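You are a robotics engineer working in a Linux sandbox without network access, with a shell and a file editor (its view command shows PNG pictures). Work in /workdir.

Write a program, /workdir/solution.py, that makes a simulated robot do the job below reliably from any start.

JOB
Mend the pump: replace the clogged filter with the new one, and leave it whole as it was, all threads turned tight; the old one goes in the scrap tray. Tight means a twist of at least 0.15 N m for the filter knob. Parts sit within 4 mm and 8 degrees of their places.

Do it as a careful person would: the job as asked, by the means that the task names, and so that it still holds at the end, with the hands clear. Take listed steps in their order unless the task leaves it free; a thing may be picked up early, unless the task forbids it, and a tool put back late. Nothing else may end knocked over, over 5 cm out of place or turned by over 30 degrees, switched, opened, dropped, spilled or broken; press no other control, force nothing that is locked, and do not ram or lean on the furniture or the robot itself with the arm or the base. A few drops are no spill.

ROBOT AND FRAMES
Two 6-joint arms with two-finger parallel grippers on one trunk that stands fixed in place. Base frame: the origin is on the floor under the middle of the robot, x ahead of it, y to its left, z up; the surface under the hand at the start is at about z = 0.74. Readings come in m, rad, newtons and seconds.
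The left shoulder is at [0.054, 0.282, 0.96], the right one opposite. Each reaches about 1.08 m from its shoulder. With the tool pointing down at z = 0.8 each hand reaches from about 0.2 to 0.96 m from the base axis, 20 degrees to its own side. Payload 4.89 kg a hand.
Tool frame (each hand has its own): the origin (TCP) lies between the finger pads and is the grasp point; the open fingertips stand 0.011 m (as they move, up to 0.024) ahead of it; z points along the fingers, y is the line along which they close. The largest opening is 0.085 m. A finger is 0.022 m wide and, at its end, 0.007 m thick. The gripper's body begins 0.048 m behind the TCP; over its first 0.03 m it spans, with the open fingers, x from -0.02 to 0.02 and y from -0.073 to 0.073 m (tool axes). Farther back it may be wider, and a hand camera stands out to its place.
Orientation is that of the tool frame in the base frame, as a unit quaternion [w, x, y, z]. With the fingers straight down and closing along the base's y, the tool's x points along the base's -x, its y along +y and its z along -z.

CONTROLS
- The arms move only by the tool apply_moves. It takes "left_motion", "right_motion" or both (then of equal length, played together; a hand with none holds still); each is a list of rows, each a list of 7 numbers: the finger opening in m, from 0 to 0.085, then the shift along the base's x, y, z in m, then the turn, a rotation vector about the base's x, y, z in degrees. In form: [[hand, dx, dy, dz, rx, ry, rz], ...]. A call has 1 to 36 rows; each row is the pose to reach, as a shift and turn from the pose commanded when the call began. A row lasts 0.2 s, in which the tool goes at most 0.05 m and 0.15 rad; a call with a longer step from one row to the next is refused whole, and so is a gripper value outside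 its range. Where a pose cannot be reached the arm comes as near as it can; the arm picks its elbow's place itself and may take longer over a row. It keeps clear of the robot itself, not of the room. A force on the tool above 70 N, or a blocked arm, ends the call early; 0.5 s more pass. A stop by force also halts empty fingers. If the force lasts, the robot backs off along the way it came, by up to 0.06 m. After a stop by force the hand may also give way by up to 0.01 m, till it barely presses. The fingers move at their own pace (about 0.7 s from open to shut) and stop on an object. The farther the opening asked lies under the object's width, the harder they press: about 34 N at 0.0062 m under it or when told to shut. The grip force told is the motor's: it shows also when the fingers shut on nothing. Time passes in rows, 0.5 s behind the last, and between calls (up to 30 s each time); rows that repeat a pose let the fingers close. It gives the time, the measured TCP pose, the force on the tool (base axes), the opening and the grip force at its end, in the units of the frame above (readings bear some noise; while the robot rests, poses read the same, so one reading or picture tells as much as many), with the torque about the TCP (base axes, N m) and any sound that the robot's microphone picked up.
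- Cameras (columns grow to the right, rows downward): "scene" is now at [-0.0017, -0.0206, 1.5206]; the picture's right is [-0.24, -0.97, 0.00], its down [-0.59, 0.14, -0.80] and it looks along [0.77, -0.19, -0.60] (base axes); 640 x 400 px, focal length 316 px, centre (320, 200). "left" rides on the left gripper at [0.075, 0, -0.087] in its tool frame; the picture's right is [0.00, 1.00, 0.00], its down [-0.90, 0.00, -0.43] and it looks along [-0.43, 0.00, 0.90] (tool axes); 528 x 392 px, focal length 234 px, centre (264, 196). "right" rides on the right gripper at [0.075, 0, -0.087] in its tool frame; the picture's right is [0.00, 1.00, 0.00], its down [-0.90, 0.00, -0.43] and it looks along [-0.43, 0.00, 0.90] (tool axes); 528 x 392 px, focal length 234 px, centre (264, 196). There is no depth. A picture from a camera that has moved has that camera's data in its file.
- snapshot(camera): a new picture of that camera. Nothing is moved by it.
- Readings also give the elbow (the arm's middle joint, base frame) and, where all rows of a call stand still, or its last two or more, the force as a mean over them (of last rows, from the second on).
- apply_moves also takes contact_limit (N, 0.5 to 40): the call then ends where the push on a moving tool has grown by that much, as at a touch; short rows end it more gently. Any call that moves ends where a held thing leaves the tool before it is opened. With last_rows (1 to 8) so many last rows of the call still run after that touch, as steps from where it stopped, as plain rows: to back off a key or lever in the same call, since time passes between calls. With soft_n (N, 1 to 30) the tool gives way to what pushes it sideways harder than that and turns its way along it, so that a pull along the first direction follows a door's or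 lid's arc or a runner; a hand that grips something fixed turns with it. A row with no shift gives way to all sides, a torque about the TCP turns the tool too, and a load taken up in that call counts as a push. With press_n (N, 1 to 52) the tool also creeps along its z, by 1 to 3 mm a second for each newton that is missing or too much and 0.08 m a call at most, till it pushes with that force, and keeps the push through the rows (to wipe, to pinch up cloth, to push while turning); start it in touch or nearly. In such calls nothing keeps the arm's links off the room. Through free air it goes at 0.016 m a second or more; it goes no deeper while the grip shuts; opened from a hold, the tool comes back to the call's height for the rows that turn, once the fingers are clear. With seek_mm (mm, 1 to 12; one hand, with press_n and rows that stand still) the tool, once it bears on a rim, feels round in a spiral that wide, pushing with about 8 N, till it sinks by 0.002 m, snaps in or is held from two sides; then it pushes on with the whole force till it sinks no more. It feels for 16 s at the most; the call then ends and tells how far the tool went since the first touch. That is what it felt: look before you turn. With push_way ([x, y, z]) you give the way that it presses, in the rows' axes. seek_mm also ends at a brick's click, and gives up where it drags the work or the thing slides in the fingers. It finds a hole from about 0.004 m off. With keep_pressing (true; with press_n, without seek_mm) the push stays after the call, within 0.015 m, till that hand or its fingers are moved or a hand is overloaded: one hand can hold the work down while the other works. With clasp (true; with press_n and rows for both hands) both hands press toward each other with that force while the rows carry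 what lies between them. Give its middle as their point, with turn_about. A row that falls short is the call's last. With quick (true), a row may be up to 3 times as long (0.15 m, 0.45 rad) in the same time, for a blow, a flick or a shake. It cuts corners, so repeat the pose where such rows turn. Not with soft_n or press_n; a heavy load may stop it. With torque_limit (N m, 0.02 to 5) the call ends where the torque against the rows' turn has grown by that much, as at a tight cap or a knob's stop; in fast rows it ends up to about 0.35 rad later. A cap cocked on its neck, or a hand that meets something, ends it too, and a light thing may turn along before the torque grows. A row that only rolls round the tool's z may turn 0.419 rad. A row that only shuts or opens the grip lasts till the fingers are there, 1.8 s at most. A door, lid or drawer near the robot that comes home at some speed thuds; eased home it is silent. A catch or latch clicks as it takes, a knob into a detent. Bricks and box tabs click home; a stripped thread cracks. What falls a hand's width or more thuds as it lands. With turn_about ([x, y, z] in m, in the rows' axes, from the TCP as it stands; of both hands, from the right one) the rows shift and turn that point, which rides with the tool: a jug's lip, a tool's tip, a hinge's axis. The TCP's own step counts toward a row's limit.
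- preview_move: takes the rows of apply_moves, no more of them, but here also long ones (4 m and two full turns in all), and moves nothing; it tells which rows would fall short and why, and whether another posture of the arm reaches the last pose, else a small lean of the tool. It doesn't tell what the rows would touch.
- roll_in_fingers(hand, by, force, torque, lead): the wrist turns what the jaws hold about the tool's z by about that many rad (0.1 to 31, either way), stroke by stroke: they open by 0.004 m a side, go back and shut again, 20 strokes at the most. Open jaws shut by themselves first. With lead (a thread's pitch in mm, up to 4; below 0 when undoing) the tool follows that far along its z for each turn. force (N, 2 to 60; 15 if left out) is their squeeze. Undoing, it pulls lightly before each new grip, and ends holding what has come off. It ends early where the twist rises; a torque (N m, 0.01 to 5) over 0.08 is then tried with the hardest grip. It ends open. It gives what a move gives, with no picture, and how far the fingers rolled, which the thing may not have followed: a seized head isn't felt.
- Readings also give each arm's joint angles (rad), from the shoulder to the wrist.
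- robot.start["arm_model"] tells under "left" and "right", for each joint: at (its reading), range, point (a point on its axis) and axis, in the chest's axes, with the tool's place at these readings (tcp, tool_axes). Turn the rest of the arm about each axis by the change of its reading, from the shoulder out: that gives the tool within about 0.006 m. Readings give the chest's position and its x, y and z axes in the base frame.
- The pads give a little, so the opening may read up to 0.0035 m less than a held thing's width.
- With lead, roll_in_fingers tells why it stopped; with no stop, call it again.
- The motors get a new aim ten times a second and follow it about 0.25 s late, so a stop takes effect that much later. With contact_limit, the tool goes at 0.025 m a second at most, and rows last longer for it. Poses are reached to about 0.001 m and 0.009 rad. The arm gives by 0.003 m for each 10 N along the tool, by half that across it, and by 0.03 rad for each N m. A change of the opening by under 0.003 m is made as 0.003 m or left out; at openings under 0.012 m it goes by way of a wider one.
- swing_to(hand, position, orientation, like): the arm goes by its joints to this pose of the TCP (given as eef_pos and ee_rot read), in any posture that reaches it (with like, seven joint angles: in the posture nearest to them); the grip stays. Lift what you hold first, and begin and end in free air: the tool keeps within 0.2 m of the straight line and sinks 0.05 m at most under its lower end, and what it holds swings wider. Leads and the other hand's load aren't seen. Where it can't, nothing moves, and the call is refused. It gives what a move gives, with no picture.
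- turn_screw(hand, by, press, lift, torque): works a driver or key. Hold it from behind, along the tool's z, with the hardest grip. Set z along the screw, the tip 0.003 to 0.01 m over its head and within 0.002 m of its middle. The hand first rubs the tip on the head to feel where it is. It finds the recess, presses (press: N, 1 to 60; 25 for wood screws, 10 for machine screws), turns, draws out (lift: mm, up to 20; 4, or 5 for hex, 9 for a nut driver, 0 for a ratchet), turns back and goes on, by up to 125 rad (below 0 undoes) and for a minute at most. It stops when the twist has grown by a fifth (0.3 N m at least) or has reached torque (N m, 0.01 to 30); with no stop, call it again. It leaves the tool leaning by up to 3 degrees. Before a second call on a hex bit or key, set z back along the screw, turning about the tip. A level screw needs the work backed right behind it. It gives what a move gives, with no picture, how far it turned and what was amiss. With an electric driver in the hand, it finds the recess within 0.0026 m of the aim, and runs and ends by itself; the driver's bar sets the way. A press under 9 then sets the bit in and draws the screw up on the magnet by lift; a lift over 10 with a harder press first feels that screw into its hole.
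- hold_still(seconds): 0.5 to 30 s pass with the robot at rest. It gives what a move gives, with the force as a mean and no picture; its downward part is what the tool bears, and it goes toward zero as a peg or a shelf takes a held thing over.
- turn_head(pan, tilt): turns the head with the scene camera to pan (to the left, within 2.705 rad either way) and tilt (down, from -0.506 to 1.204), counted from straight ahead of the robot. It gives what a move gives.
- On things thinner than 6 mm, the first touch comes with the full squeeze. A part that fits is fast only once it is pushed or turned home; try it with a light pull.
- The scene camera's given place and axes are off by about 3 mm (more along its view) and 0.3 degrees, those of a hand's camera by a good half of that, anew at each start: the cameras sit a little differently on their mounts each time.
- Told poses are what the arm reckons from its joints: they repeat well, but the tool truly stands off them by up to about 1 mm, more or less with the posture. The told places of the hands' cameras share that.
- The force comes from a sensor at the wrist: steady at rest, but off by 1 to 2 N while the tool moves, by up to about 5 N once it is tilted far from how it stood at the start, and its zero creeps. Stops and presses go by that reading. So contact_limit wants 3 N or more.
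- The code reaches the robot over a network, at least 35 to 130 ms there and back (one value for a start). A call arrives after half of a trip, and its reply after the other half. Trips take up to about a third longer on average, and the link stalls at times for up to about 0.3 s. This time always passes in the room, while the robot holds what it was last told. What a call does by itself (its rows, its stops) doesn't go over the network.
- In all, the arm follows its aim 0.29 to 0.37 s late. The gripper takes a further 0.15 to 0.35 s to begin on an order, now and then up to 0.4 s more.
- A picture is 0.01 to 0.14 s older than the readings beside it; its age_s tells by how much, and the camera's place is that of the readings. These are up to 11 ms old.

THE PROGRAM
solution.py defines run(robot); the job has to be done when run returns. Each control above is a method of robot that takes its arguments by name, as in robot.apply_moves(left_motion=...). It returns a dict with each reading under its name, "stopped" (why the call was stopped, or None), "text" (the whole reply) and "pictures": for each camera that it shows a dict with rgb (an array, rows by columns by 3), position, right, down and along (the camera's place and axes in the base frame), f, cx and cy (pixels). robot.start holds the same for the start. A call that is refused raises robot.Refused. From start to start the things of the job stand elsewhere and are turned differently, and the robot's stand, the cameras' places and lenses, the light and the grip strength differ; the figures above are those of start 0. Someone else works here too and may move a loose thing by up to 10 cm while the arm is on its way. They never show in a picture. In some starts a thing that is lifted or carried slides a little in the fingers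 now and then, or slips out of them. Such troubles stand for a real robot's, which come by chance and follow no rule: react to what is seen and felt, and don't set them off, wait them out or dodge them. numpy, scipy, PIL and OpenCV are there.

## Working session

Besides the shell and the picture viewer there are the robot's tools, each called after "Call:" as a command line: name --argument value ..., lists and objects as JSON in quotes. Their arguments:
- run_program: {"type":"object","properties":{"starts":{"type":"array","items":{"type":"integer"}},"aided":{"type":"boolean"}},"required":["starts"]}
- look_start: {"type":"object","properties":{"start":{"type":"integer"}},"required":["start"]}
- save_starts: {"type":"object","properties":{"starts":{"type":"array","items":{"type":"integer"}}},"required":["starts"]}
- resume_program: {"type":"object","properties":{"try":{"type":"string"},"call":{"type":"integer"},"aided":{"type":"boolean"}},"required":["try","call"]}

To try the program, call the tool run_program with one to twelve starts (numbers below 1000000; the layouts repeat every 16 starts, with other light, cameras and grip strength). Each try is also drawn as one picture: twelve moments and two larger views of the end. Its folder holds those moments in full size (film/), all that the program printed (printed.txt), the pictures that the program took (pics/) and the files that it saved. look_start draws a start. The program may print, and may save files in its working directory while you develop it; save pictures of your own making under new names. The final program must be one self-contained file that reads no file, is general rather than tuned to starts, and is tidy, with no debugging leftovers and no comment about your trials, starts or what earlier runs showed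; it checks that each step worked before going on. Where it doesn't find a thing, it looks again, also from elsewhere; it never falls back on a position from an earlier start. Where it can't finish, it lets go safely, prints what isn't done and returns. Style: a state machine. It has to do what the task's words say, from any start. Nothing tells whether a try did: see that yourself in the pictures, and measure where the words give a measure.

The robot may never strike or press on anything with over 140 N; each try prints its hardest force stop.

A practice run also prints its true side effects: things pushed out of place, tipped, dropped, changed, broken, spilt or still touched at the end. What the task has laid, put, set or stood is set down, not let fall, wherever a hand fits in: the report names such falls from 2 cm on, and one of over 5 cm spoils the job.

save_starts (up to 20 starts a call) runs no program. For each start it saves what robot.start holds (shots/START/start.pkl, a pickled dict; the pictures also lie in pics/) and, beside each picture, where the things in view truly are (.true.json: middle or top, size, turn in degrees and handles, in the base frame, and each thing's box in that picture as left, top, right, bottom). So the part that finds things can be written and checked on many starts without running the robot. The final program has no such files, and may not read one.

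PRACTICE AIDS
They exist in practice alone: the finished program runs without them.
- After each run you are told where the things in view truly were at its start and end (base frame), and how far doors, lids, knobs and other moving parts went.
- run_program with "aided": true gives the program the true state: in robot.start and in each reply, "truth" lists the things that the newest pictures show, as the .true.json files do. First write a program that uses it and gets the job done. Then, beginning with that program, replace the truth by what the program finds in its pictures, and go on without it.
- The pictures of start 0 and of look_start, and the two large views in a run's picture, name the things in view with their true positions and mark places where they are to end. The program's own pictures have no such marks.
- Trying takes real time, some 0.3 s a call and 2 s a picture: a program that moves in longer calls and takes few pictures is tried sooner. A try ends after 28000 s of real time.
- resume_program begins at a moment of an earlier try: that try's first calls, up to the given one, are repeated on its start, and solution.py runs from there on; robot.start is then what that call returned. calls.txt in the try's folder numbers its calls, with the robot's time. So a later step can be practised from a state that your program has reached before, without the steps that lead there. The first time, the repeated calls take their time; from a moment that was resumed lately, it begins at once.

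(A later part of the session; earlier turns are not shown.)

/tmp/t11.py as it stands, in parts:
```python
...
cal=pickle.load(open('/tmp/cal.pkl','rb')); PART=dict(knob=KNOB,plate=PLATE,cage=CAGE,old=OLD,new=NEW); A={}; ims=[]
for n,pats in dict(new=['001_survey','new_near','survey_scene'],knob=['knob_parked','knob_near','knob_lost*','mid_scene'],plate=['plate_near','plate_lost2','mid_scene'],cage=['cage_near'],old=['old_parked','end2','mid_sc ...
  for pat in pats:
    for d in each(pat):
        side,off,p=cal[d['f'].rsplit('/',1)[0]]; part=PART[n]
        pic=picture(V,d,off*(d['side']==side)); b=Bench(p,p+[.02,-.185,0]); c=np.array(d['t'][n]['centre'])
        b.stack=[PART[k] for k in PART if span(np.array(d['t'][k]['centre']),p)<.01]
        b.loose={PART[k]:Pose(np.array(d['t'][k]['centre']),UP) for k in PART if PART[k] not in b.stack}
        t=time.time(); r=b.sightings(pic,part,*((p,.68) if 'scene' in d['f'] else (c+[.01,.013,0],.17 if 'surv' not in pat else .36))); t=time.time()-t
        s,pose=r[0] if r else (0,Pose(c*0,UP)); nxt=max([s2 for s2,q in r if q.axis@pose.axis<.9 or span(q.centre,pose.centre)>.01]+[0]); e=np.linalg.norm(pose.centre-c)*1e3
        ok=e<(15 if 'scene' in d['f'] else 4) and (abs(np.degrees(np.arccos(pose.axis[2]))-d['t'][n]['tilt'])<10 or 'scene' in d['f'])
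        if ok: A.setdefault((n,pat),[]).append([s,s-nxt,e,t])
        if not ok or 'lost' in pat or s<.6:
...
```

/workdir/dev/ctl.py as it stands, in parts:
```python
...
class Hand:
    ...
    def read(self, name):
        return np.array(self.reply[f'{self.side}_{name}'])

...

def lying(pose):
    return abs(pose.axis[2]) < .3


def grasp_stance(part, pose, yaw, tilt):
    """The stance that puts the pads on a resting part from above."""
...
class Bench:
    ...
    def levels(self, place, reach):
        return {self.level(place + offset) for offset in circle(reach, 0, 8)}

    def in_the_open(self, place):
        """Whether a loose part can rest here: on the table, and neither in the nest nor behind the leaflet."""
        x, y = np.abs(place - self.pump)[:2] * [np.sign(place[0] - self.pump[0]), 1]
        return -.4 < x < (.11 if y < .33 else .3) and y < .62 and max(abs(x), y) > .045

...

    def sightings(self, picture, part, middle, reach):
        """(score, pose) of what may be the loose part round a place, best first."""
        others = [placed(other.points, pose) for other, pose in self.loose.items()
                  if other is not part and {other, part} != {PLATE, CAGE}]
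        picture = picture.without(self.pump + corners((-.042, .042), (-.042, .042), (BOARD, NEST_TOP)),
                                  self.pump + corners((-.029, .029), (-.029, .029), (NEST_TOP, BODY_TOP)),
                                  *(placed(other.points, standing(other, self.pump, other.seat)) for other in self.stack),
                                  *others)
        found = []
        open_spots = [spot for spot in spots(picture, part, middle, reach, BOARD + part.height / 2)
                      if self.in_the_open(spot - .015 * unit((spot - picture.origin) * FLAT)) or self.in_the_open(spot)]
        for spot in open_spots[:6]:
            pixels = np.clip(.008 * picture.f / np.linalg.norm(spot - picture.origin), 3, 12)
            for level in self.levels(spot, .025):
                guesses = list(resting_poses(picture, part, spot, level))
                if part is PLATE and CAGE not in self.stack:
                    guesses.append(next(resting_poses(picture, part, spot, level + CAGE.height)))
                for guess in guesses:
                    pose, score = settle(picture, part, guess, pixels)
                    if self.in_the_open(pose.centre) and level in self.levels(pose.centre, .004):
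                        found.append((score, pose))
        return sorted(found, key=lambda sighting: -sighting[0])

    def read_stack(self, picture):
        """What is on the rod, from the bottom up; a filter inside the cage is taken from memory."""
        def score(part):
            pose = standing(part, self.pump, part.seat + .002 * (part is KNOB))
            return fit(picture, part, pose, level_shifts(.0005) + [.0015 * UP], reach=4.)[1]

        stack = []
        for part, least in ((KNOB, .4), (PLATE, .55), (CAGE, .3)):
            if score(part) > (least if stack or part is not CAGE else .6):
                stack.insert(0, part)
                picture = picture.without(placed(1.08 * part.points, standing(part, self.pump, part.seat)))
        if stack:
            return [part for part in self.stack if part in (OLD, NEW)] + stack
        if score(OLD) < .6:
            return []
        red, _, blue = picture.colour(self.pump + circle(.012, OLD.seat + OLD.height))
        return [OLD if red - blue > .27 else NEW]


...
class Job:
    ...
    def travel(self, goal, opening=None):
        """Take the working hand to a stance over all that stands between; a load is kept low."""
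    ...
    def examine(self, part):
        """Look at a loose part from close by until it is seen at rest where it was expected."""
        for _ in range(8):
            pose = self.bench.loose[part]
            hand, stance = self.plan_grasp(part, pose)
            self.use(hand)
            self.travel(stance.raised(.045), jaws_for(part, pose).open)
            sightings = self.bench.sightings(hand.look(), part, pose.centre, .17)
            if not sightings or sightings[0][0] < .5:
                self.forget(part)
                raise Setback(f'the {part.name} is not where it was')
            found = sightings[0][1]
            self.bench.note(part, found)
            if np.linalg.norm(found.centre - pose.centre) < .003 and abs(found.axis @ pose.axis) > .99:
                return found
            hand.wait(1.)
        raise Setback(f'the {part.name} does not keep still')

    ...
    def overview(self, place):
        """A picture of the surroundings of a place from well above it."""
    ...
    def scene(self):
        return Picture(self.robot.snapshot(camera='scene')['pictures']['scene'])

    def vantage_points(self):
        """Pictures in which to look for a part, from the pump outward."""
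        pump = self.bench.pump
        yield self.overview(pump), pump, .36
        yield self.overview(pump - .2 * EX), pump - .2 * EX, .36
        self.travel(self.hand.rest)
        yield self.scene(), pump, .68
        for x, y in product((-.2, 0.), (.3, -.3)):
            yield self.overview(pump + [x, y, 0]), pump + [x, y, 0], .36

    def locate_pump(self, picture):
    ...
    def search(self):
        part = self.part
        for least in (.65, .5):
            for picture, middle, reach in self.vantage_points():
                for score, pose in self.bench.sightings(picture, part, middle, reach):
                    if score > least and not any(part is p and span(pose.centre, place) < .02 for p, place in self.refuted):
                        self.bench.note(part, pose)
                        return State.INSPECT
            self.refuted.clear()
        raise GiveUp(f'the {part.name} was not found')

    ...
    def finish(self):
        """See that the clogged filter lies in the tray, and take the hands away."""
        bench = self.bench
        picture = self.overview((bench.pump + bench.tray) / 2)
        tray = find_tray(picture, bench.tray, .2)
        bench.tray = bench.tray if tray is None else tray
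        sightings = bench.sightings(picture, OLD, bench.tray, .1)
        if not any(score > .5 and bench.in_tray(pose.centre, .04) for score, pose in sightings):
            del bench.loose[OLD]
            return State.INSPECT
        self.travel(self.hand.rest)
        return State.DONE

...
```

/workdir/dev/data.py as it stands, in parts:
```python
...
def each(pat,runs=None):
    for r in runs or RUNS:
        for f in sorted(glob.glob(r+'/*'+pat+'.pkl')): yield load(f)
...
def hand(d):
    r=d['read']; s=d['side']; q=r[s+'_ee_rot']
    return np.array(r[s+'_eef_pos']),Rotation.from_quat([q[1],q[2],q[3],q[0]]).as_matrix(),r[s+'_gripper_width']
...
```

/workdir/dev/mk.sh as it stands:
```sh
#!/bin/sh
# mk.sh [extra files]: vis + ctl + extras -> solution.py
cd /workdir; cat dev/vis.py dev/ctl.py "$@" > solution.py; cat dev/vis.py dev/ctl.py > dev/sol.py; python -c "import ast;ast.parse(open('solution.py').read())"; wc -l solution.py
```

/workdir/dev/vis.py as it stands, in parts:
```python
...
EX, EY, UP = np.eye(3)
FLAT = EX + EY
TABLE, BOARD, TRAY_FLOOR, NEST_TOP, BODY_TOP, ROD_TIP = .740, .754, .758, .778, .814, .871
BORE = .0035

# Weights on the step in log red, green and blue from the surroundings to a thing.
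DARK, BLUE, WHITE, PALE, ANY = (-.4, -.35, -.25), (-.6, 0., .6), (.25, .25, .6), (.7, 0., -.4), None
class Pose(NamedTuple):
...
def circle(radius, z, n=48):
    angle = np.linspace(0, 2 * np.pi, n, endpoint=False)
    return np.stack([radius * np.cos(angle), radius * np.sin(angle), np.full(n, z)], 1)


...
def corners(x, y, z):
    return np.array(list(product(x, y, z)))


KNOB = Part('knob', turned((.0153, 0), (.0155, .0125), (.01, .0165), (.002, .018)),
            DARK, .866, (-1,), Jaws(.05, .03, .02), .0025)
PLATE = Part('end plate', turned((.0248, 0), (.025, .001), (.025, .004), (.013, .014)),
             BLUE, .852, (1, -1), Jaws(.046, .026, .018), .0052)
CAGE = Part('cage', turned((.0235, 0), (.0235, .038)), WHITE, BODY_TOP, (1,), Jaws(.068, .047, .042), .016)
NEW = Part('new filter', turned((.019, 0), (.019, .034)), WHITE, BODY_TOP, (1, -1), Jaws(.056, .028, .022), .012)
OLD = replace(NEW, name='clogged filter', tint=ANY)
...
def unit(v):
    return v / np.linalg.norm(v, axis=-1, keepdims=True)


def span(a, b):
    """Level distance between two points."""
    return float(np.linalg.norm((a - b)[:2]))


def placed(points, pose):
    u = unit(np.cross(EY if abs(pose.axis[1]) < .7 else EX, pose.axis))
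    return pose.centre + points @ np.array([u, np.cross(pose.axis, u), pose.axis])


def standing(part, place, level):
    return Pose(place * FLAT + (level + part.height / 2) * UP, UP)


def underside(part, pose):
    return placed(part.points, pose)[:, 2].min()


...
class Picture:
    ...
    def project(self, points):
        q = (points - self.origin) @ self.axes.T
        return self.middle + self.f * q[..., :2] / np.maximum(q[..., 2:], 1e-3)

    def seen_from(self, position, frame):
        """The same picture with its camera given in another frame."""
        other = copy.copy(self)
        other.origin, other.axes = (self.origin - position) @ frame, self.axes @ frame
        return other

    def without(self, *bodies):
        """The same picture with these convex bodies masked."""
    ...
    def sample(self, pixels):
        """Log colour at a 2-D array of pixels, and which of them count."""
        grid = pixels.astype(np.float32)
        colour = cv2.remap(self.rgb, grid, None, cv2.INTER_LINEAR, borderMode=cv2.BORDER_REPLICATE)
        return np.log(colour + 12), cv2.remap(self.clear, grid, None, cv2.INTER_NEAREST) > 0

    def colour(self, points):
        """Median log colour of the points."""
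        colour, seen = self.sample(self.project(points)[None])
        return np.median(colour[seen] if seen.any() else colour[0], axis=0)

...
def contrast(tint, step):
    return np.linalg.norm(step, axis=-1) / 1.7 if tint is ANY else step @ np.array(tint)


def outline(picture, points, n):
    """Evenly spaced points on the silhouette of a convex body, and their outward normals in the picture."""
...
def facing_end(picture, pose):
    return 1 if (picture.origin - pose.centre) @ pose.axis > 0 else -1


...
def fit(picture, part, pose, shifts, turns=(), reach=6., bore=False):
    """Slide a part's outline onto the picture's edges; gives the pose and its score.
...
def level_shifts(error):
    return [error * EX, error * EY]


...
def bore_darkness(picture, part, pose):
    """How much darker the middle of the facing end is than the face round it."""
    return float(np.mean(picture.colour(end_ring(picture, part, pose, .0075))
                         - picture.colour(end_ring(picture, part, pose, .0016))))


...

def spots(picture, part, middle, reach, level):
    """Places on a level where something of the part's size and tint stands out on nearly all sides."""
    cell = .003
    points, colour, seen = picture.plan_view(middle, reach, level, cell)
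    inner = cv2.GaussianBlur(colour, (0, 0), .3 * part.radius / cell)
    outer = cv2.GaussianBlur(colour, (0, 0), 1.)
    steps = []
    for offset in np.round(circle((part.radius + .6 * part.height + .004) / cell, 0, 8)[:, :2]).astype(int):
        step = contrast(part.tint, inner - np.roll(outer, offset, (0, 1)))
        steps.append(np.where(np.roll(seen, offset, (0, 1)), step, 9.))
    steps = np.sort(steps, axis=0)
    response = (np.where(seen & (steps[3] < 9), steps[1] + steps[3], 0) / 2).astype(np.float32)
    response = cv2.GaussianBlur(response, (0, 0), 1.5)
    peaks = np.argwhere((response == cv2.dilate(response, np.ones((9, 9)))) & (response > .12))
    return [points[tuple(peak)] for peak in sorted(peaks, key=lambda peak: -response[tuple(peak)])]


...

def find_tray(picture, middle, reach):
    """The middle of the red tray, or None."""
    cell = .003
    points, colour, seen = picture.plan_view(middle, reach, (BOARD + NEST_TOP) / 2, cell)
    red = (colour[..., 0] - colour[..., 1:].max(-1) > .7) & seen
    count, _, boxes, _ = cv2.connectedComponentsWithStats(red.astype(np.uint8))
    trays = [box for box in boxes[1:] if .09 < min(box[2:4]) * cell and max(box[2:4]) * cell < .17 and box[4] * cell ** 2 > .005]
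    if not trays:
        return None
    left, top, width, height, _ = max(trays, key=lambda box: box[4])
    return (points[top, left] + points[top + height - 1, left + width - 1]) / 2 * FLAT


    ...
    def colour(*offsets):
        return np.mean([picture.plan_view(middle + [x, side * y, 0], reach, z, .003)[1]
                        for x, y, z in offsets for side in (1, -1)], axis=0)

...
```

View /workdir/m1.png

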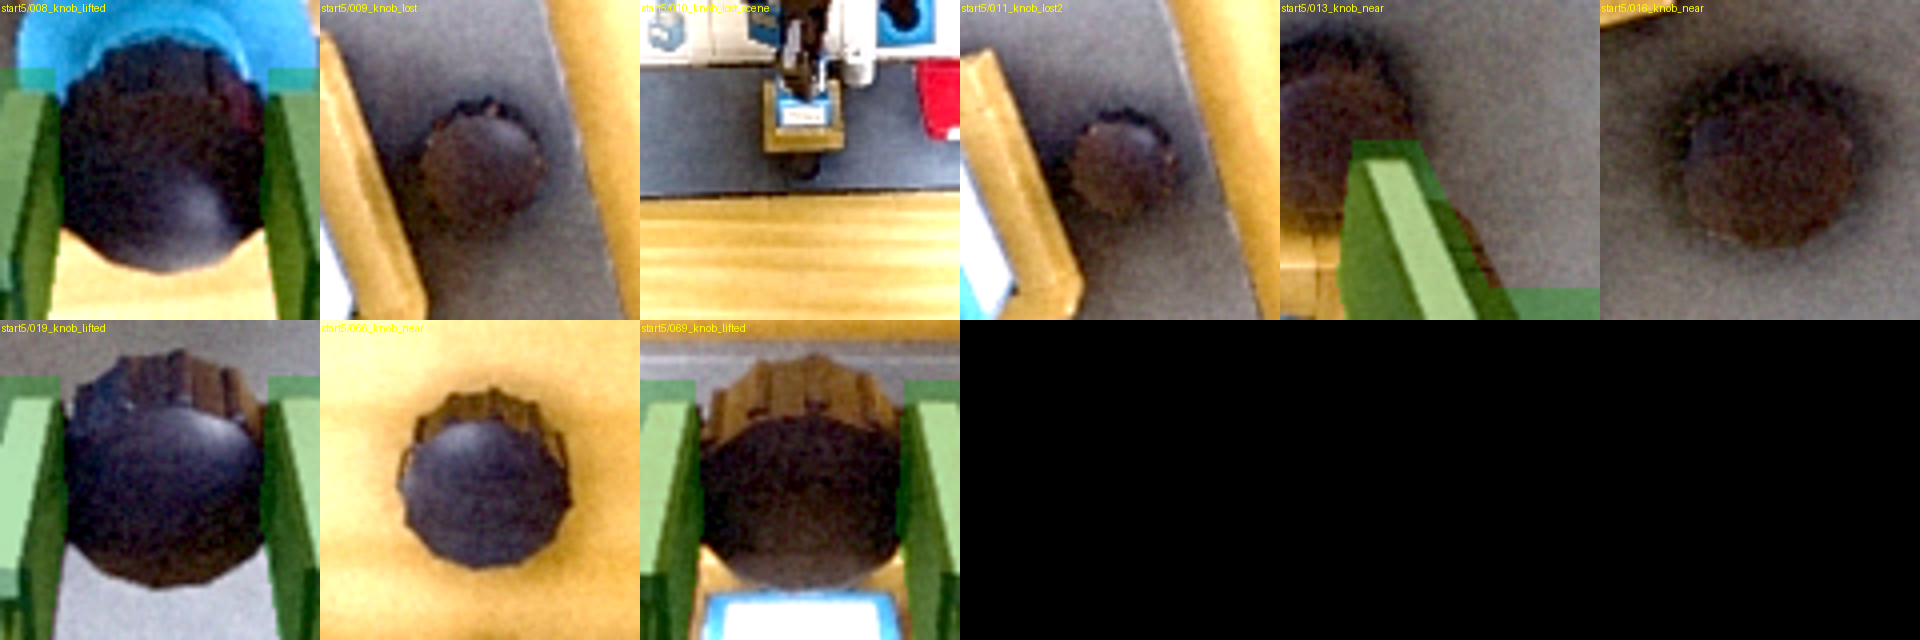

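```bash
cd /workdir && python - <<'E'
s=open('dev/vis.py').read()
a=s.index('def spots('); b=s.index('def find_tray(')
s=s[:a]+'''def standout(picture, part, pose, shifts):
    """How much of a part's outline parts it from its surroundings (0 to 1), for each of these shifts."""
    points, normals = outline(picture, placed(part.points, pose), 24)
    pixels = picture.project(points + shifts[:, None])
    across = normals * .004 * picture.f / np.linalg.norm(pose.centre - picture.origin)
    (inner, seen), (outer, seen_too) = picture.sample(pixels - across), picture.sample(pixels + across)
    seen &= seen_too
    step = np.tanh(np.maximum(contrast(part.tint, inner - outer), 0) / .25)
    return (step * seen).sum(1) / np.maximum(seen.sum(1), 14)


def resting_poses(part, place, level):
    """The ways in which a part may rest on a level."""
    two_ended = part is PLATE or part.bores != (1, -1)
    axes = [UP, -UP][:1 + two_ended] + list(circle(1, 0, 8)[:0 if part is PLATE else 8 if two_ended else 4])
    return [Pose(place * FLAT + (level + (part.height / 2 if axis[2] else part.radius)) * UP, axis) for axis in axes]


def best_in_tile(picture, part, pose):
    """Shift a resting pose to where it stands out most within its tile; gives that measure and the pose."""
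    steps = np.linspace(-.45, .45, 10) * TILE
    shifts = corners(steps, steps, [0])
    measures = standout(picture, part, pose, shifts)
    return measures.max(), pose._replace(centre=pose.centre + shifts[measures.argmax()])


def soiled(picture, part, pose):
    """Whether a filter is brown rather than white."""
    red, _, blue = picture.colour(pose.centre + circle(.01, part.radius if lying(pose) else part.height / 2))
    return red - blue > .27


def settle(picture, part, pose):
    """Fit a resting part; the score also weighs its colour and whether it shows a hole where it should."""
    sight = picture.origin - pose.centre
    scale = picture.f / np.linalg.norm(sight)
    turns = [.4 * UP] if lying(pose) else []
    pose, score = fit(picture, part, pose, level_shifts(.01) + [.001 * UP], turns, np.clip(.006 * scale, 3, 10))
    legible = np.clip(2.5 * abs(unit(sight) @ pose.axis) - .5, 0, 1) * (BORE * scale > 2)
    holed = np.clip((bore_darkness(picture, part, pose) - .1) / .25, 0, 1)
    score -= .3 * legible * abs(holed - (facing_end(picture, pose) in part.bores))
    return pose, score * (part not in (OLD, NEW) or soiled(picture, part, pose) == (part is OLD))


'''+s[b:]
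s=s.replace("BORE = .0035\n","BORE = .0035\nTILE = .04      # side of the squares in which the table is searched\n")
s=s.replace('''def underside(part, pose):''','''def lying(pose):
    return abs(pose.axis[2]) < .3


def underside(part, pose):''')
s=s.replace('''    def seen_from(self, position, frame):''','''    def shows(self, point):
        return (np.abs(self.project(point) - self.middle) < 1.1 * self.middle).all()

    def seen_from(self, position, frame):''')
open('dev/vis.py','w').write(s)
s=open('dev/ctl.py').read()
s=s.replace('''def lying(pose):
    return abs(pose.axis[2]) < .3


''','')
a=s.index('    def sightings('); b=s.index('    def read_stack(')
s=s[:a]+'''    def masked(self, picture, but):
        """The picture without the pump and the parts whose places are known."""
        pump = [corners((-.042, .042), (-.042, .042), (BOARD, NEST_TOP)), corners((-.029, .029), (-.029, .029), (NEST_TOP, BODY_TOP)),
                corners((.028, .058), (-.01, .01), (.785, .808)), corners((-.004, .004), (-.004, .004), (BODY_TOP, ROD_TIP))]
        parts = [(part, standing(part, self.pump, part.seat)) for part in self.stack]
        parts += [(part, pose) for part, pose in self.loose.items() if part is not but and {part, but} != {PLATE, CAGE}]
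        return picture.without(*(self.pump + body for body in pump), *(placed(part.points, pose) for part, pose in parts))

    def sightings(self, picture, part, middle, reach):
        """(score, pose) of what may be the loose part round a place, best first."""
        picture, steps, guesses, found = self.masked(picture, part), np.arange(-reach, reach + .01, TILE), [], []
        rises = (0, CAGE.height) if part is PLATE and CAGE not in self.stack else (0,)
        for tile in filter(picture.shows, middle * FLAT + corners(steps, steps, [BOARD])):
            for level, rise in product(self.levels(tile, .7 * TILE), rises):
                for pose in resting_poses(part, tile, level + rise)[:1 if rise else None]:
                    measure, pose = best_in_tile(picture, part, pose)
                    if self.in_the_open(pose.centre) and level in self.levels(pose.centre, .008):
                        guesses.append((measure, level, pose))
        for _, level, pose in sorted(guesses, key=lambda guess: -guess[0])[:40]:
            pose, score = settle(picture, part, pose)
            allowance = .25 if part is KNOB and level == BOARD else 0.   # there its edges drown in its shadow
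            if self.in_the_open(pose.centre) and level in self.levels(pose.centre, .004):
                found.append(((score + allowance) * standout(picture, part, pose, np.zeros((1, 3)))[0] ** .5, pose))
        return sorted(found, key=lambda sighting: -sighting[0])

'''+s[b:]
s=s.replace('''        red, _, blue = picture.colour(self.pump + circle(.012, OLD.seat + OLD.height))
        return [OLD if red - blue > .27 else NEW]''','''        return [OLD if soiled(picture, OLD, standing(OLD, self.pump, OLD.seat)) else NEW]''')
s=s.replace('''        pump = self.bench.pump
        yield self.overview(pump), pump, .36
        yield self.overview(pump - .2 * EX), pump - .2 * EX, .36
        self.travel(self.hand.rest)
        yield self.scene(), pump, .68
        for x, y in product((-.2, 0.), (.3, -.3)):
            yield self.overview(pump + [x, y, 0]), pump + [x, y, 0], .36
''','''        for y, x in product((0., .35, -.35), (0., -.2)):
            place = self.bench.pump + [x, y, 0]
            yield self.overview(place), place
''')
s=s.replace('''            for picture, middle, reach in self.vantage_points():
                for score, pose in self.bench.sightings(picture, part, middle, reach):''','''            for picture, place in self.vantage_points():
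                for score, pose in self.bench.sightings(picture, part, place, .32):''')
s=s.replace("part, pose.centre, .17)","part, pose.centre, .16)").replace("OLD, bench.tray, .1)","OLD, bench.tray, .08)")
open('dev/ctl.py','w').write(s)
s=open('/tmp/t11.py').read()
s=s.replace("'survey_scene'","'end2x'").replace(",'mid_scene'","").replace("else .36","else .32").replace(".17 if",".16 if").replace("    for d in each(pat):\n","    for d in each(pat):\n        if 'scene' in d['f']: continue\n")
s=s.replace("if ok: A.","far=max([s2 for s2,q in r if span(q.centre,c)>.025]+[0])\n        if ok: A.").replace("[s,s-nxt,e,t]","[s,s-nxt,far,e,t]")
open('/tmp/t11.py','w').write(s)
E
dev/mk.sh dev/log.py && time python /tmp/t11.py 2>&1 | tail -90
```

```text
1329 solution.py
008_start5/013_knob_near knob 0.64 next 0.61 [-14.4 -21.4   6.6] [ 0.0 -1.0  0.0] 0
008_start5/016_knob_near knob 0.60 next 0.55 [-4.8 -4.8  6.4] [ 0.3 -1.0  0.0] 0
008_start5/009_knob_lost knob 0.92 next 0.91 [-20.9  90.4   6.5] [-1.0  0.0  0.0] 0
008_start5/011_knob_lost2 knob 0.58 next 0.58 [ 131.3 -131.2    6.6] [-0.0 -1.0  0.0] 0
012_start14/009_knob_lost knob 0.11 next 0.11 [31.4 -5.0  0.5] [ 0.7 -0.7  0.0] 142
012_start14/010_knob_lost_survey knob 0.28 next 0.28 [ 180.2 -112.6    6.5] [-1.0 -0.1  0.0] 180
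012_start14/012_knob_lost2 knob 0.88 next 0.60 [ 1.2  1.5 -0.4] [ 0.0  0.0 -1.0] 180
012_start14/013_knob_lost3 knob 0.86 next 0.59 [ 1.1  1.6 -0.5] [ 0.0  0.0 -1.0] 180
012_start2/009_knob_lost knob 0.88 next 0.77 [ 0.8 -4.9  0.4] [ 1.0 -0.2  0.0] 90
012_start2/010_knob_lost_survey knob 0.96 next 0.83 [ 0.3  0.4  0.7] [ 1.0 -0.2  0.0] 85
012_start2/012_knob_lost2 knob 0.86 next 0.78 [ 0.7 -0.0  0.1] [ 1.0 -0.2  0.0] 85
012_start2/013_knob_lost3 knob 0.74 next 0.73 [ 0.5 -0.0 -0.0] [ 1.0 -0.2  0.0] 85
008_start14/017_plate_lost2 plate 0.83 next 0.32 [ 0.1  1.1  0.6] [ 0.0  0.0 -1.0] 180
012_start6/017_plate_lost2 plate 0.00 next 0.00 [ 65.9  33.0 -98.0] [ 0.0  0.0  1.0] 0
('new', '001_survey') 16 [ 0.88  0.08  0.29  0.15  0.74] [ 0.99  0.40  0.51  1.52  0.91]
('new', 'new_near') 13 [ 0.83  0.39  0.14  0.10  0.34] [ 0.99  0.74  0.58  2.99  0.40]
('knob', 'knob_parked') 14 [ 0.78  0.29  0.12  0.33  0.53] [ 0.89  0.36  0.48  1.12  0.58]
('knob', 'knob_near') 12 [ 0.85  0.32  0.12  0.43  0.51] [ 0.89  0.37  0.39  1.16  0.60]
('knob', 'knob_lost*') 5 [ 0.74  0.01  0.34  0.55  0.44] [ 0.96  0.28  0.66  1.94  0.51]
('plate', 'plate_near') 12 [ 0.94  0.43  0.07  0.40  0.22] [ 0.99  0.79  0.20  1.17  0.29]
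('plate', 'plate_lost2') 1 [ 0.83  0.50  0.16  1.31  0.23] [ 0.83  0.50  0.16  1.31  0.23]
('cage', 'cage_near') 8 [ 0.89  0.28  0.38  0.18  0.51] [ 0.95  0.30  0.45  1.22  0.60]
('old', 'old_parked') 12 [ 0.96  0.46  0.33  0.48  0.38] [ 0.98  0.56  0.52  3.22  0.45]
('old', 'end2') 12 [ 0.93  0.30  0.47  0.46  0.43] [ 0.96  0.36  0.62  3.03  0.46]
real	0m57.949s
user	0m57.602s
sys	0m0.163s
```

View /workdir/m1.png

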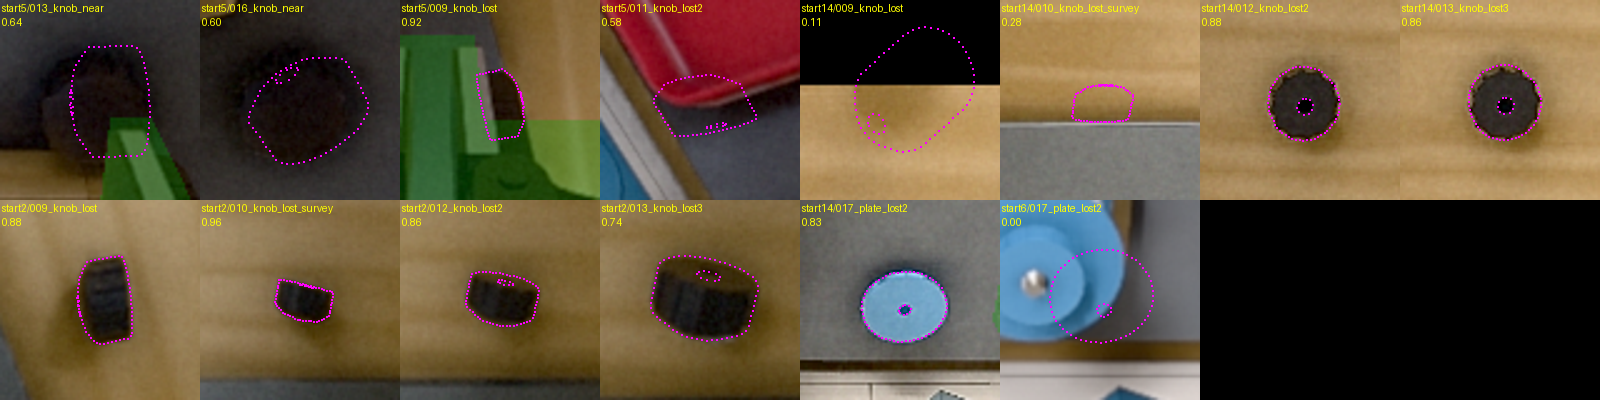

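Call:
run_program --starts '[0,9]' --aided true

```text
start 0: the program ran to its end; ended at 611 s after 164 calls; force stops 0; side effects: none; picture: runs/013_start0/film.png
truly, at the start (base frame, m): new filter middle [0.799, 0.189, 0.771], turned 55.0 degrees; filter cage middle [0.781, -0.03, 0.833], turned -90.0 degrees; filter end plate middle [0.781, -0.03, 0.859], turned -90.0 degrees; filter knob middle [0.781, -0.03, 0.875], turned -90.0 degrees; clogged filter middle [0.781, -0.03, 0.831], turned -90.0 degrees; pump scrap top [0.801, -0.215, 0.758], turned -90.0 degrees; bath water pump middle [0.795, -0.03, 0.812], turned -90.0 degrees
truly, at the end (base frame, m): new filter middle [0.78, -0.03, 0.831], turned 65.0 degrees; filter cage middle [0.782, -0.031, 0.833], turned -91.0 degrees; filter end plate middle [0.782, -0.031, 0.859], turned -91.0 degrees; filter knob middle [0.781, -0.03, 0.875], turned -95.0 degrees; clogged filter middle [0.803, -0.217, 0.775], turned -89.0 degrees; pump scrap top [0.801, -0.215, 0.758], turned -90.0 degrees
  0.2  1.6] tilt 0 next 0.55
   sight p38 knob 0.79 [ 0.635 -0.127  0.75 ] [0. 0. 1.] err [ 0.  -0.6  0.7] tilt 0 next 0.57
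   sight p39 knob 0.84 [ 0.635 -0.127  0.75 ] [0. 0. 1.] err [-0.2 -0.7  1. ] tilt 0 next 0.54
   hold knob right yaw 0 tilt 0 0.03 31.0 [  0.0078   0.1773 -16.5543] err [ 0.  -0.5  1. ] tilt 0
   load p42 shift 0.3   err [ 0.  -0.6  1.1] tilt 0
FIT #142 t456 p42 knob
   load p43 shift 0.7   err [-0.6 -0.   0.9] tilt 0
   #147 t470 apply  the force on the tool changed by as much as was  [0.7806, -0.0304, 0.8963] [0.0, 0.3, 1.5]
TIGHTEN #147 t470 p43 
   #149 t586 roll_  the twist at the wrist rose to the torque asked  [0.7815, -0.0303, 0.8928] [-0.3, -0.4, 0.5]
   tight True yaw -6
inspect p44 ['new', 'cage', 'plate', 'knob'] [ 0.7807 -0.0309] err [-0.3 -0.9  0. ] tilt 0
FINISH #161 t604 p44 
   sight p45 old 0.98 [ 0.803 -0.218  0.775] [0. 0. 1.] err [-0.2 -1.1  0.1] tilt 0 next 0.66
The pump is mended and the clogged filter is in the scrap tray.
END t610 cpu 8

start 9: the program ran to its end; ended at 1866 s after 795 calls; force stops 0; side effects: none; picture: runs/013_start9/film.png
truly, at the start (base frame, m): new filter middle [0.819, 0.04, 0.771], turned 85.0 degrees; filter cage middle [0.781, -0.03, 0.833], turned -90.0 degrees; filter end plate middle [0.781, -0.03, 0.859], turned -90.0 degrees; filter knob middle [0.781, -0.03, 0.875], turned -90.0 degrees; clogged filter middle [0.781, -0.03, 0.831], turned -90.0 degrees; pump scrap top [0.801, -0.215, 0.758], turned -90.0 degrees; bath water pump middle [0.795, -0.03, 0.812], turned -90.0 degrees
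truly, at the end (base frame, m): new filter middle [0.629, 0.141, 0.757], turned -22.0 degrees; filter cage middle [0.631, -0.12, 0.759], turned -89.0 degrees; filter end plate middle [0.631, 0.06, 0.747], turned -89.0 degrees; filter knob middle [0.63, -0.03, 0.749], turned -90.0 degrees; clogged filter middle [0.804, -0.216, 0.775], turned -89.0 degrees; pump scrap top [0.801, -0.215, 0.758], turned -90.0 degrees
e new filter
RECOVER #748 t1758 p182 
inspect p183 [] [ 0.7797 -0.0307] err [-1.3 -0.7  0. ] tilt 0
FETCH #754 t1772 p183 
   sight p184 new 0.95 [0.63  0.143 0.756] [0. 0. 1.] err [ 0.5 -1.9 -0.7] tilt 0 next 0.32
Setback: the fingers did not get the new filter
RECOVER #762 t1790 p185 
inspect p186 [] [ 0.7797 -0.0307] err [-1.3 -0.7  0. ] tilt 0
FETCH #768 t1804 p186 
   sight p187 new 0.97 [0.629 0.142 0.757] [0. 0. 1.] err [ 0.4 -1.3 -0.5] tilt 0 next 0.32
Setback: the fingers did not get the new filter
RECOVER #776 t1822 p188 
inspect p189 [] [ 0.7797 -0.0308] err [-1.3 -0.8  0. ] tilt 0
FETCH #782 t1836 p189 
   sight p190 new 0.95 [0.629 0.141 0.756] [0. 0. 1.] err [ 0.4 -1.3 -0.7] tilt 0 next 0.33
Setback: the fingers did not get the new filter
RECOVER #790 t1854 p191 
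Giving up: too many setbacks, the last: the fingers did not get the new filter. Not done: fitting the new filter, fitting the cage, fitting the end plate, fitting the knob, tightening the knob.
END t1866 cpu 38
```

```bash
cd /workdir && cat runs/013_start0/printed.txt | cut -c1-170; head -90 runs/013_start9/printed.txt | cut -c1-170
```

```text
FIND_PUMP #0 t0 p0 
CALIBRATE #3 t4 p1 
   main right mount [-2.0624  1.1692  0.7369]
inspect p7 ['old', 'cage', 'plate', 'knob'] [ 0.7809 -0.031 ] err [-0.1 -1.   0. ] tilt 0
SEARCH #15 t25 p7 new filter
   sight p8 new 0.98 [0.799 0.188 0.771] [0. 0. 1.] err [-0.  -1.2 -0.5] tilt 0 next 0.84
inspect p9 ['old', 'cage', 'plate', 'knob'] [ 0.7806 -0.0308] err [-0.4 -0.8  0. ] tilt 0
UNSCREW #19 t31 p9 
   #23 t167 roll_  it has come off its thread and is still held [0.7811, -0.031, 0.9015] [-0.6, 0.1, -0.2]
   hold knob right yaw 170 tilt -1 0.03 33.5 [  0.6655  -0.     -18.0943] err [-0.4 -0.9 -0.6] tilt 0
   load p11 shift 1.3   err [-0.3 -0.7 -0.3] tilt 0
PARK #26 t168 p11 knob
   #28 t181 apply  the force on the tool changed by as much as was  [0.6305, -0.0303, 0.7664] [0.0, 0.4, 1.7]
inspect p12 ['old', 'cage', 'plate'] [ 0.7803 -0.0308] err [-0.7 -0.8  0. ] tilt 0
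TAKE_OFF #32 t186 p12 
   hold plate right yaw 0 tilt 0 0.0261 32.8 [  0.3388   0.1671 -22.1013] err [-0.6 -0.7 -0. ] tilt 0
   load p14 shift 0.6   err [-0.8 -0.5 -0.1] tilt 0
PARK #39 t197 p14 end plate
   cage hangs True
   #42 t210 apply  the force on the tool changed by as much as was  [0.6302, 0.0591, 0.8071] [0.0, 0.4, 1.9]
inspect p16 ['old'] [ 0.7805 -0.0309] err [-0.5 -0.9  0. ] tilt 0
TAKE_OFF #46 t216 p16 
   hold old right yaw 0 tilt 0 0.0279 22.0 [  0.7635   0.0269 -19.9999] err [-0. -1.  0.] tilt 0
   load p18 shift 0.5   err [ 0.6 -0.1 -0. ] tilt 0
SCRAP #53 t227 p18 clogged filter
   #55 t240 apply  the force on the tool changed by as much as was  [0.8025, -0.2177, 0.795] [-0.2, 0.2, 1.5]
inspect p19 [] [ 0.7807 -0.0311] err [-0.3 -1.1  0. ] tilt 0
FETCH #59 t246 p19 
   sight p20 new 0.98 [0.799 0.189 0.773] [0. 0. 1.] err [0.  0.2 1.6] tilt 0 next 0.21
   hold new left yaw 0 tilt 0 0.0252 13.8 [ -0.1154   0.2408 -20.0153] err [ 0.2 -0.3  1.6] tilt 0
   load p23 shift 0.6   err [ 0.2 -0.3  1. ] tilt 0
PARK #70 t266 p23 new filter
   #72 t284 apply  the force on the tool changed by as much as was  [0.6308, -0.121, 0.7785] [0.0, -0.1, 0.2]
inspect p24 [] [ 0.7804 -0.0311] err [-0.6 -1.1  0. ] tilt 0
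FETCH #77 t297 p24 
   sight p25 new 0.99 [ 0.631 -0.121  0.757] [0. 0. 1.] err [-0.1 -0.3 -0.3] tilt 0 next 0.28
   hold new right yaw 0 tilt 0 0.0252 13.2 [  0.2772  -0.0331 -18.8044] err [ 0.  -0.4 -0.3] tilt 0
   load p28 shift 0.4   err [ 0.1 -0.5 -0.1] tilt 0
FIT #87 t310 p28 new filter
   load p29 shift 1.0   err [-0.1 -0.5 -0.1] tilt 0
   miss [ 0.1 -0.3]
   #92 t325 apply  the force on the tool changed by as much as was  [0.7804, -0.0311, 0.9057] [-0.1, 0.5, 1.7]
   #93 t332 apply ['press_n', 'seek_mm'] it sank and bears again, or is held from two sid [0.7814, -0.0308, 0.896] [-0.6, -0.7, 3.7]
   #94 t333 apply  the force on the tool changed by as much as was  [0.7813, -0.0309, 0.8959] [-0.2, -0.7, 2.0]
   #96 t351 apply  the force on the tool changed by as much as was  [0.7809, -0.0305, 0.895] [0.6, -0.3, 1.2]
   #98 t355 apply  the force on the tool changed by as much as was  [0.7808, -0.0299, 0.8949] [-0.1, -0.9, 0.9]
   #100 t373 apply  the force on the tool changed by as much as was  [0.7823, -0.0299, 0.8943] [-1.4, -1.0, 1.6]
   #102 t376 apply  the force on the tool changed by as much as was  [0.7827, -0.0304, 0.8942] [-1.5, -0.8, 0.5]
   seated False 44.0
inspect p30 ['new'] [ 0.7806 -0.0309] err [-0.4 -0.9  0. ] tilt 0
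FETCH #107 t398 p30 
   sight p31 plate 0.97 [0.631 0.059 0.785] [0. 0. 1.] err [-0.1 -0.3 -0.2] tilt 0 next 0.28
   hold plate right yaw 0 tilt 0 0.0261 33.2 [  0.1118   0.1613 -22.0593] err [-0.2 -0.2 -0.2] tilt 0
   load p34 shift 1.0   err [-0.6 -0.2 -0.4] tilt 0
   cage hangs True
FIT #117 t413 p34 end plate
   load p35 shift 0.2   err [ 0.4 -0.4  0.4] tilt 0
   cage hangs True
   miss [ 0.3 -0.2]
   #122 t431 apply  the force on the tool changed by as much as was  [0.7805, -0.0305, 0.8808] [-0.7, -0.2, 1.5]
   seated True -0.3
inspect p36 ['new', 'cage', 'plate'] [ 0.7812 -0.0307] err [ 0.2 -0.7  0. ] tilt 0
FETCH #126 t435 p36 
   sight p37 knob 0.77 [ 0.634 -0.109  0.751] [0. 0. 1.] err [-0.4  0.2  1.6] tilt 0 next 0.55
   sight p38 knob 0.79 [ 0.635 -0.127  0.75 ] [0. 0. 1.] err [ 0.  -0.6  0.7] tilt 0 next 0.57
   sight p39 knob 0.84 [ 0.635 -0.127  0.75 ] [0. 0. 1.] err [-0.2 -0.7  1. ] tilt 0 next 0.54
   hold knob right yaw 0 tilt 0 0.03 31.0 [  0.0078   0.1773 -16.5543] err [ 0.  -0.5  1. ] tilt 0
   load p42 shift 0.3   err [ 0.  -0.6  1.1] tilt 0
FIT #142 t456 p42 knob
   load p43 shift 0.7   err [-0.6 -0.   0.9] tilt 0
   #147 t470 apply  the force on the tool changed by as much as was  [0.7806, -0.0304, 0.8963] [0.0, 0.3, 1.5]
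TIGHTEN #147 t470 p43 
   #149 t586 roll_  the twist at the wrist rose to the torque asked  [0.7815, -0.0303, 0.8928] [-0.3, -0.4, 0.5]
   tight True yaw -6
inspect p44 ['new', 'cage', 'plate', 'knob'] [ 0.7807 -0.0309] err [-0.3 -0.9  0. ] tilt 0
FINISH #161 t604 p44 
   sight p45 old 0.98 [ 0.803 -0.218  0.775] [0. 0. 1.] err [-0.2 -1.1  0.1] tilt 0 next 0.66
The pump is mended and the clogged filter is in the scrap tray.
END t610 cpu 8
                                                                                                                                                                          
FIND_PUMP #0 t0 p0 
CALIBRATE #3 t4 p1 
   main right mount [-0.783   0.3262  0.6924]
inspect p7 ['old', 'cage', 'plate', 'knob'] [ 0.7803 -0.0304] err [-0.7 -0.4  0. ] tilt 0
SEARCH #15 t25 p7 new filter
   sight p8 new 0.99 [0.818 0.04  0.771] [0. 0. 1.] err [-0.6 -0.5 -0. ] tilt 0 next 0.59
inspect p9 ['old', 'cage', 'plate', 'knob'] [ 0.7801 -0.0303] err [-0.9 -0.3  0. ] tilt 0
UNSCREW #19 t31 p9 
   #23 t168 roll_  it has come off its thread and is still held [0.7811, -0.0309, 0.9012] [0.5, -0.8, -0.9]
   hold knob right yaw 170 tilt 0 0.0301 42.0 [  0.5968  -0.0828 -17.7038] err [-0.6  0.3 -0.5] tilt 0
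   load p11 shift 0.3   err [-0.7  0.3 -0.7] tilt 0
PARK #26 t169 p11 knob
   #28 t182 apply  the force on the tool changed by as much as was  [0.6297, -0.0298, 0.7666] [-0.5, -0.3, 1.3]
inspect p12 ['old', 'cage', 'plate'] [ 0.78   -0.0308] err [-1.  -0.8  0. ] tilt 0
TAKE_OFF #32 t187 p12 
   hold plate right yaw 0 tilt 0 0.026 40.9 [ -0.4436   0.0666 -22.2008] err [-1.1  0.3  0. ] tilt 0
   load p14 shift 0.6   err [-0.5 -0.5  0.4] tilt 0
PARK #39 t198 p14 end plate
   cage hangs False
   #42 t214 apply  the force on the tool changed by as much as was  [0.6305, 0.0591, 0.7694] [0.3, -0.5, 0.6]
inspect p16 ['old', 'cage'] [ 0.7802 -0.0309] err [-0.8 -0.9  0. ] tilt 0
TAKE_OFF #46 t219 p16 
   hold cage right yaw 0 tilt 0 0.0468 20.5 [ -0.2754  -0.092  -18.2006] err [-1.  -0.8 -0. ] tilt 0
   load p18 shift 0.4   err [-0.4  0.2 -0.1] tilt 0
PARK #53 t231 p18 cage
   #55 t244 apply  the force on the tool changed by as much as was  [0.6309, -0.1206, 0.7773] [0.1, -0.5, 0.5]
inspect p19 ['old'] [ 0.7801 -0.0309] err [-0.9 -0.9  0. ] tilt 0
TAKE_OFF #59 t250 p19 
   hold old right yaw 0 tilt 0 0.0276 23.7 [  0.0552   0.4551 -18.8994] err [-1.   0.6 -0. ] tilt 0
   load p21 shift 0.5   err [-0.   0.3 -0.1] tilt 0
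SCRAP #66 t261 p21 clogged filter
   #68 t274 apply  the force on the tool changed by as much as was  [0.8036, -0.2165, 0.7939] [-0.2, -0.8, 0.1]
inspect p22 [] [ 0.7798 -0.0305] err [-1.2 -0.5  0. ] tilt 0
FETCH #72 t279 p22 
   sight p23 new 0.76 [0.818 0.04  0.771] [0. 0. 1.] err [-1.  -0.1 -0.1] tilt 0 next 0.35
   hold new left yaw -105 tilt 12 0.0257 14.6 [ -0.8114   0.4064 -21.0114] err [ 0.1 -0.5 -0.1] tilt 0
   load p26 shift 0.2   err [ 0.3 -0.5  0.2] tilt 0
PARK #83 t300 p26 new filter
   #85 t312 apply  the force on the tool changed by as much as was  [0.6266, 0.1488, 0.7777] [0.7, 0.3, 0.5]
inspect p27 [] [ 0.7801 -0.0311] err [-0.9 -1.1  0. ] tilt 0
FETCH #90 t324 p27 
   sight p28 new 0.95 [0.63  0.147 0.757] [0. 0. 1.] err [ 0.3 -1.5 -0.4] tilt 0 next 0.34
   hold new left yaw 0 tilt 0 0.0257 13.6 [ -0.0487  -1.1966 -19.1423] err [ 0.1 -1.4 -0.4] tilt 0
   load p31 shift 0.7   err [ 0.3 -1.7 -0.5] tilt 0
PARK #101 t342 p31 new filter
   #103 t346 apply  the force on the tool changed by as much as was  [0.6303, 0.1498, 0.7754] [-0.1, 0.5, 1.2]
inspect p32 [] [ 0.7802 -0.0308] err [-0.8 -0.8  0. ] tilt 0
FETCH #108 t358 p32 
   sight p33 new 0.96 [0.63  0.149 0.756] [0. 0. 1.] err [ 0.1 -1.2 -0.6] tilt 0 next 0.33
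Setback: the fingers did not get the new filter
RECOVER #116 t375 p34 
inspect p35 [] [ 0.7802 -0.0309] err [-0.8 -0.9  0. ] tilt 0
FETCH #122 t390 p35 
   sight p36 new 0.95 [0.63  0.147 0.757] [0. 0. 1.] err [-0.  -1.5 -0.5] tilt 0 next 0.33
Setback: the fingers did not get the new filter
RECOVER #130 t408 p37 
inspect p38 [] [ 0.7802 -0.0309] err [-0.8 -0.9  0. ] tilt 0
FETCH #136 t422 p38 
   sight p39 new 0.95 [0.631 0.146 0.757] [0. 0. 1.] err [ 0.5 -1.8 -0.4] tilt 0 next 0.33
Setback: the fingers did not get the new filter
RECOVER #144 t441 p40 
inspect p41 [] [ 0.78   -0.0308] err [-1.  -0.8  0. ] tilt 0
FETCH #150 t455 p41 
   sight p42 new 0.95 [0.63  0.145 0.757] [0. 0. 1.] err [ 0.5 -0.9 -0.5] tilt 0 next 0.32
Setback: the fingers did not get the new filter
RECOVER #158 t474 p43 
inspect p44 [] [ 0.7802 -0.0306] err [-0.8 -0.6  0. ] tilt 0
FETCH #164 t488 p44 
   sight p45 new 0.95 [0.63  0.144 0.756] [0. 0. 1.] err [ 0.2 -1.3 -0.6] tilt 0 next 0.33
Setback: the fingers did not get the new filter
RECOVER #172 t506 p46 
inspect p47 [] [ 0.7802 -0.0309] err [-0.8 -0.9  0. ] tilt 0
FETCH #178 t520 p47 
   sight p48 new 0.95 [0.63  0.143 0.756] [0. 0. 1.] err [ 0.3 -1.2 -0.6] tilt 0 next 0.33
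Setback: the fingers did not get the new filter
RECOVER #186 t539 p49 
inspect p50 [] [ 0.7803 -0.0306] err [-0.7 -0.6  0. ] tilt 0
FETCH #192 t553 p50 
   sight p51 new 0.96 [0.631 0.142 0.757] [0. 0. 1.] err [ 0.2 -1.2 -0.4] tilt 0 next 0.34
Setback: the fingers did not get the new filter
RECOVER #200 t571 p52 
inspect p53 [] [ 0.7802 -0.0305] err [-0.8 -0.5  0. ] tilt 0
FETCH #206 t586 p53 
   sight p54 new 0.96 [0.631 0.141 0.756] [0. 0. 1.] err [ 0.4 -1.3 -0.6] tilt 0 next 0.32
Setback: the fingers did not get the new filter
RECOVER #214 t604 p55 
inspect p56 [] [ 0.7802 -0.0307] err [-0.8 -0.7  0. ] tilt 0
FETCH #220 t618 p56 
   sight p57 new 0.96 [0.631 0.139 0.757] [0. 0. 1.] err [ 0.3 -1.7 -0.5] tilt 0 next 0.32
Setback: the fingers did not get the new filter
```

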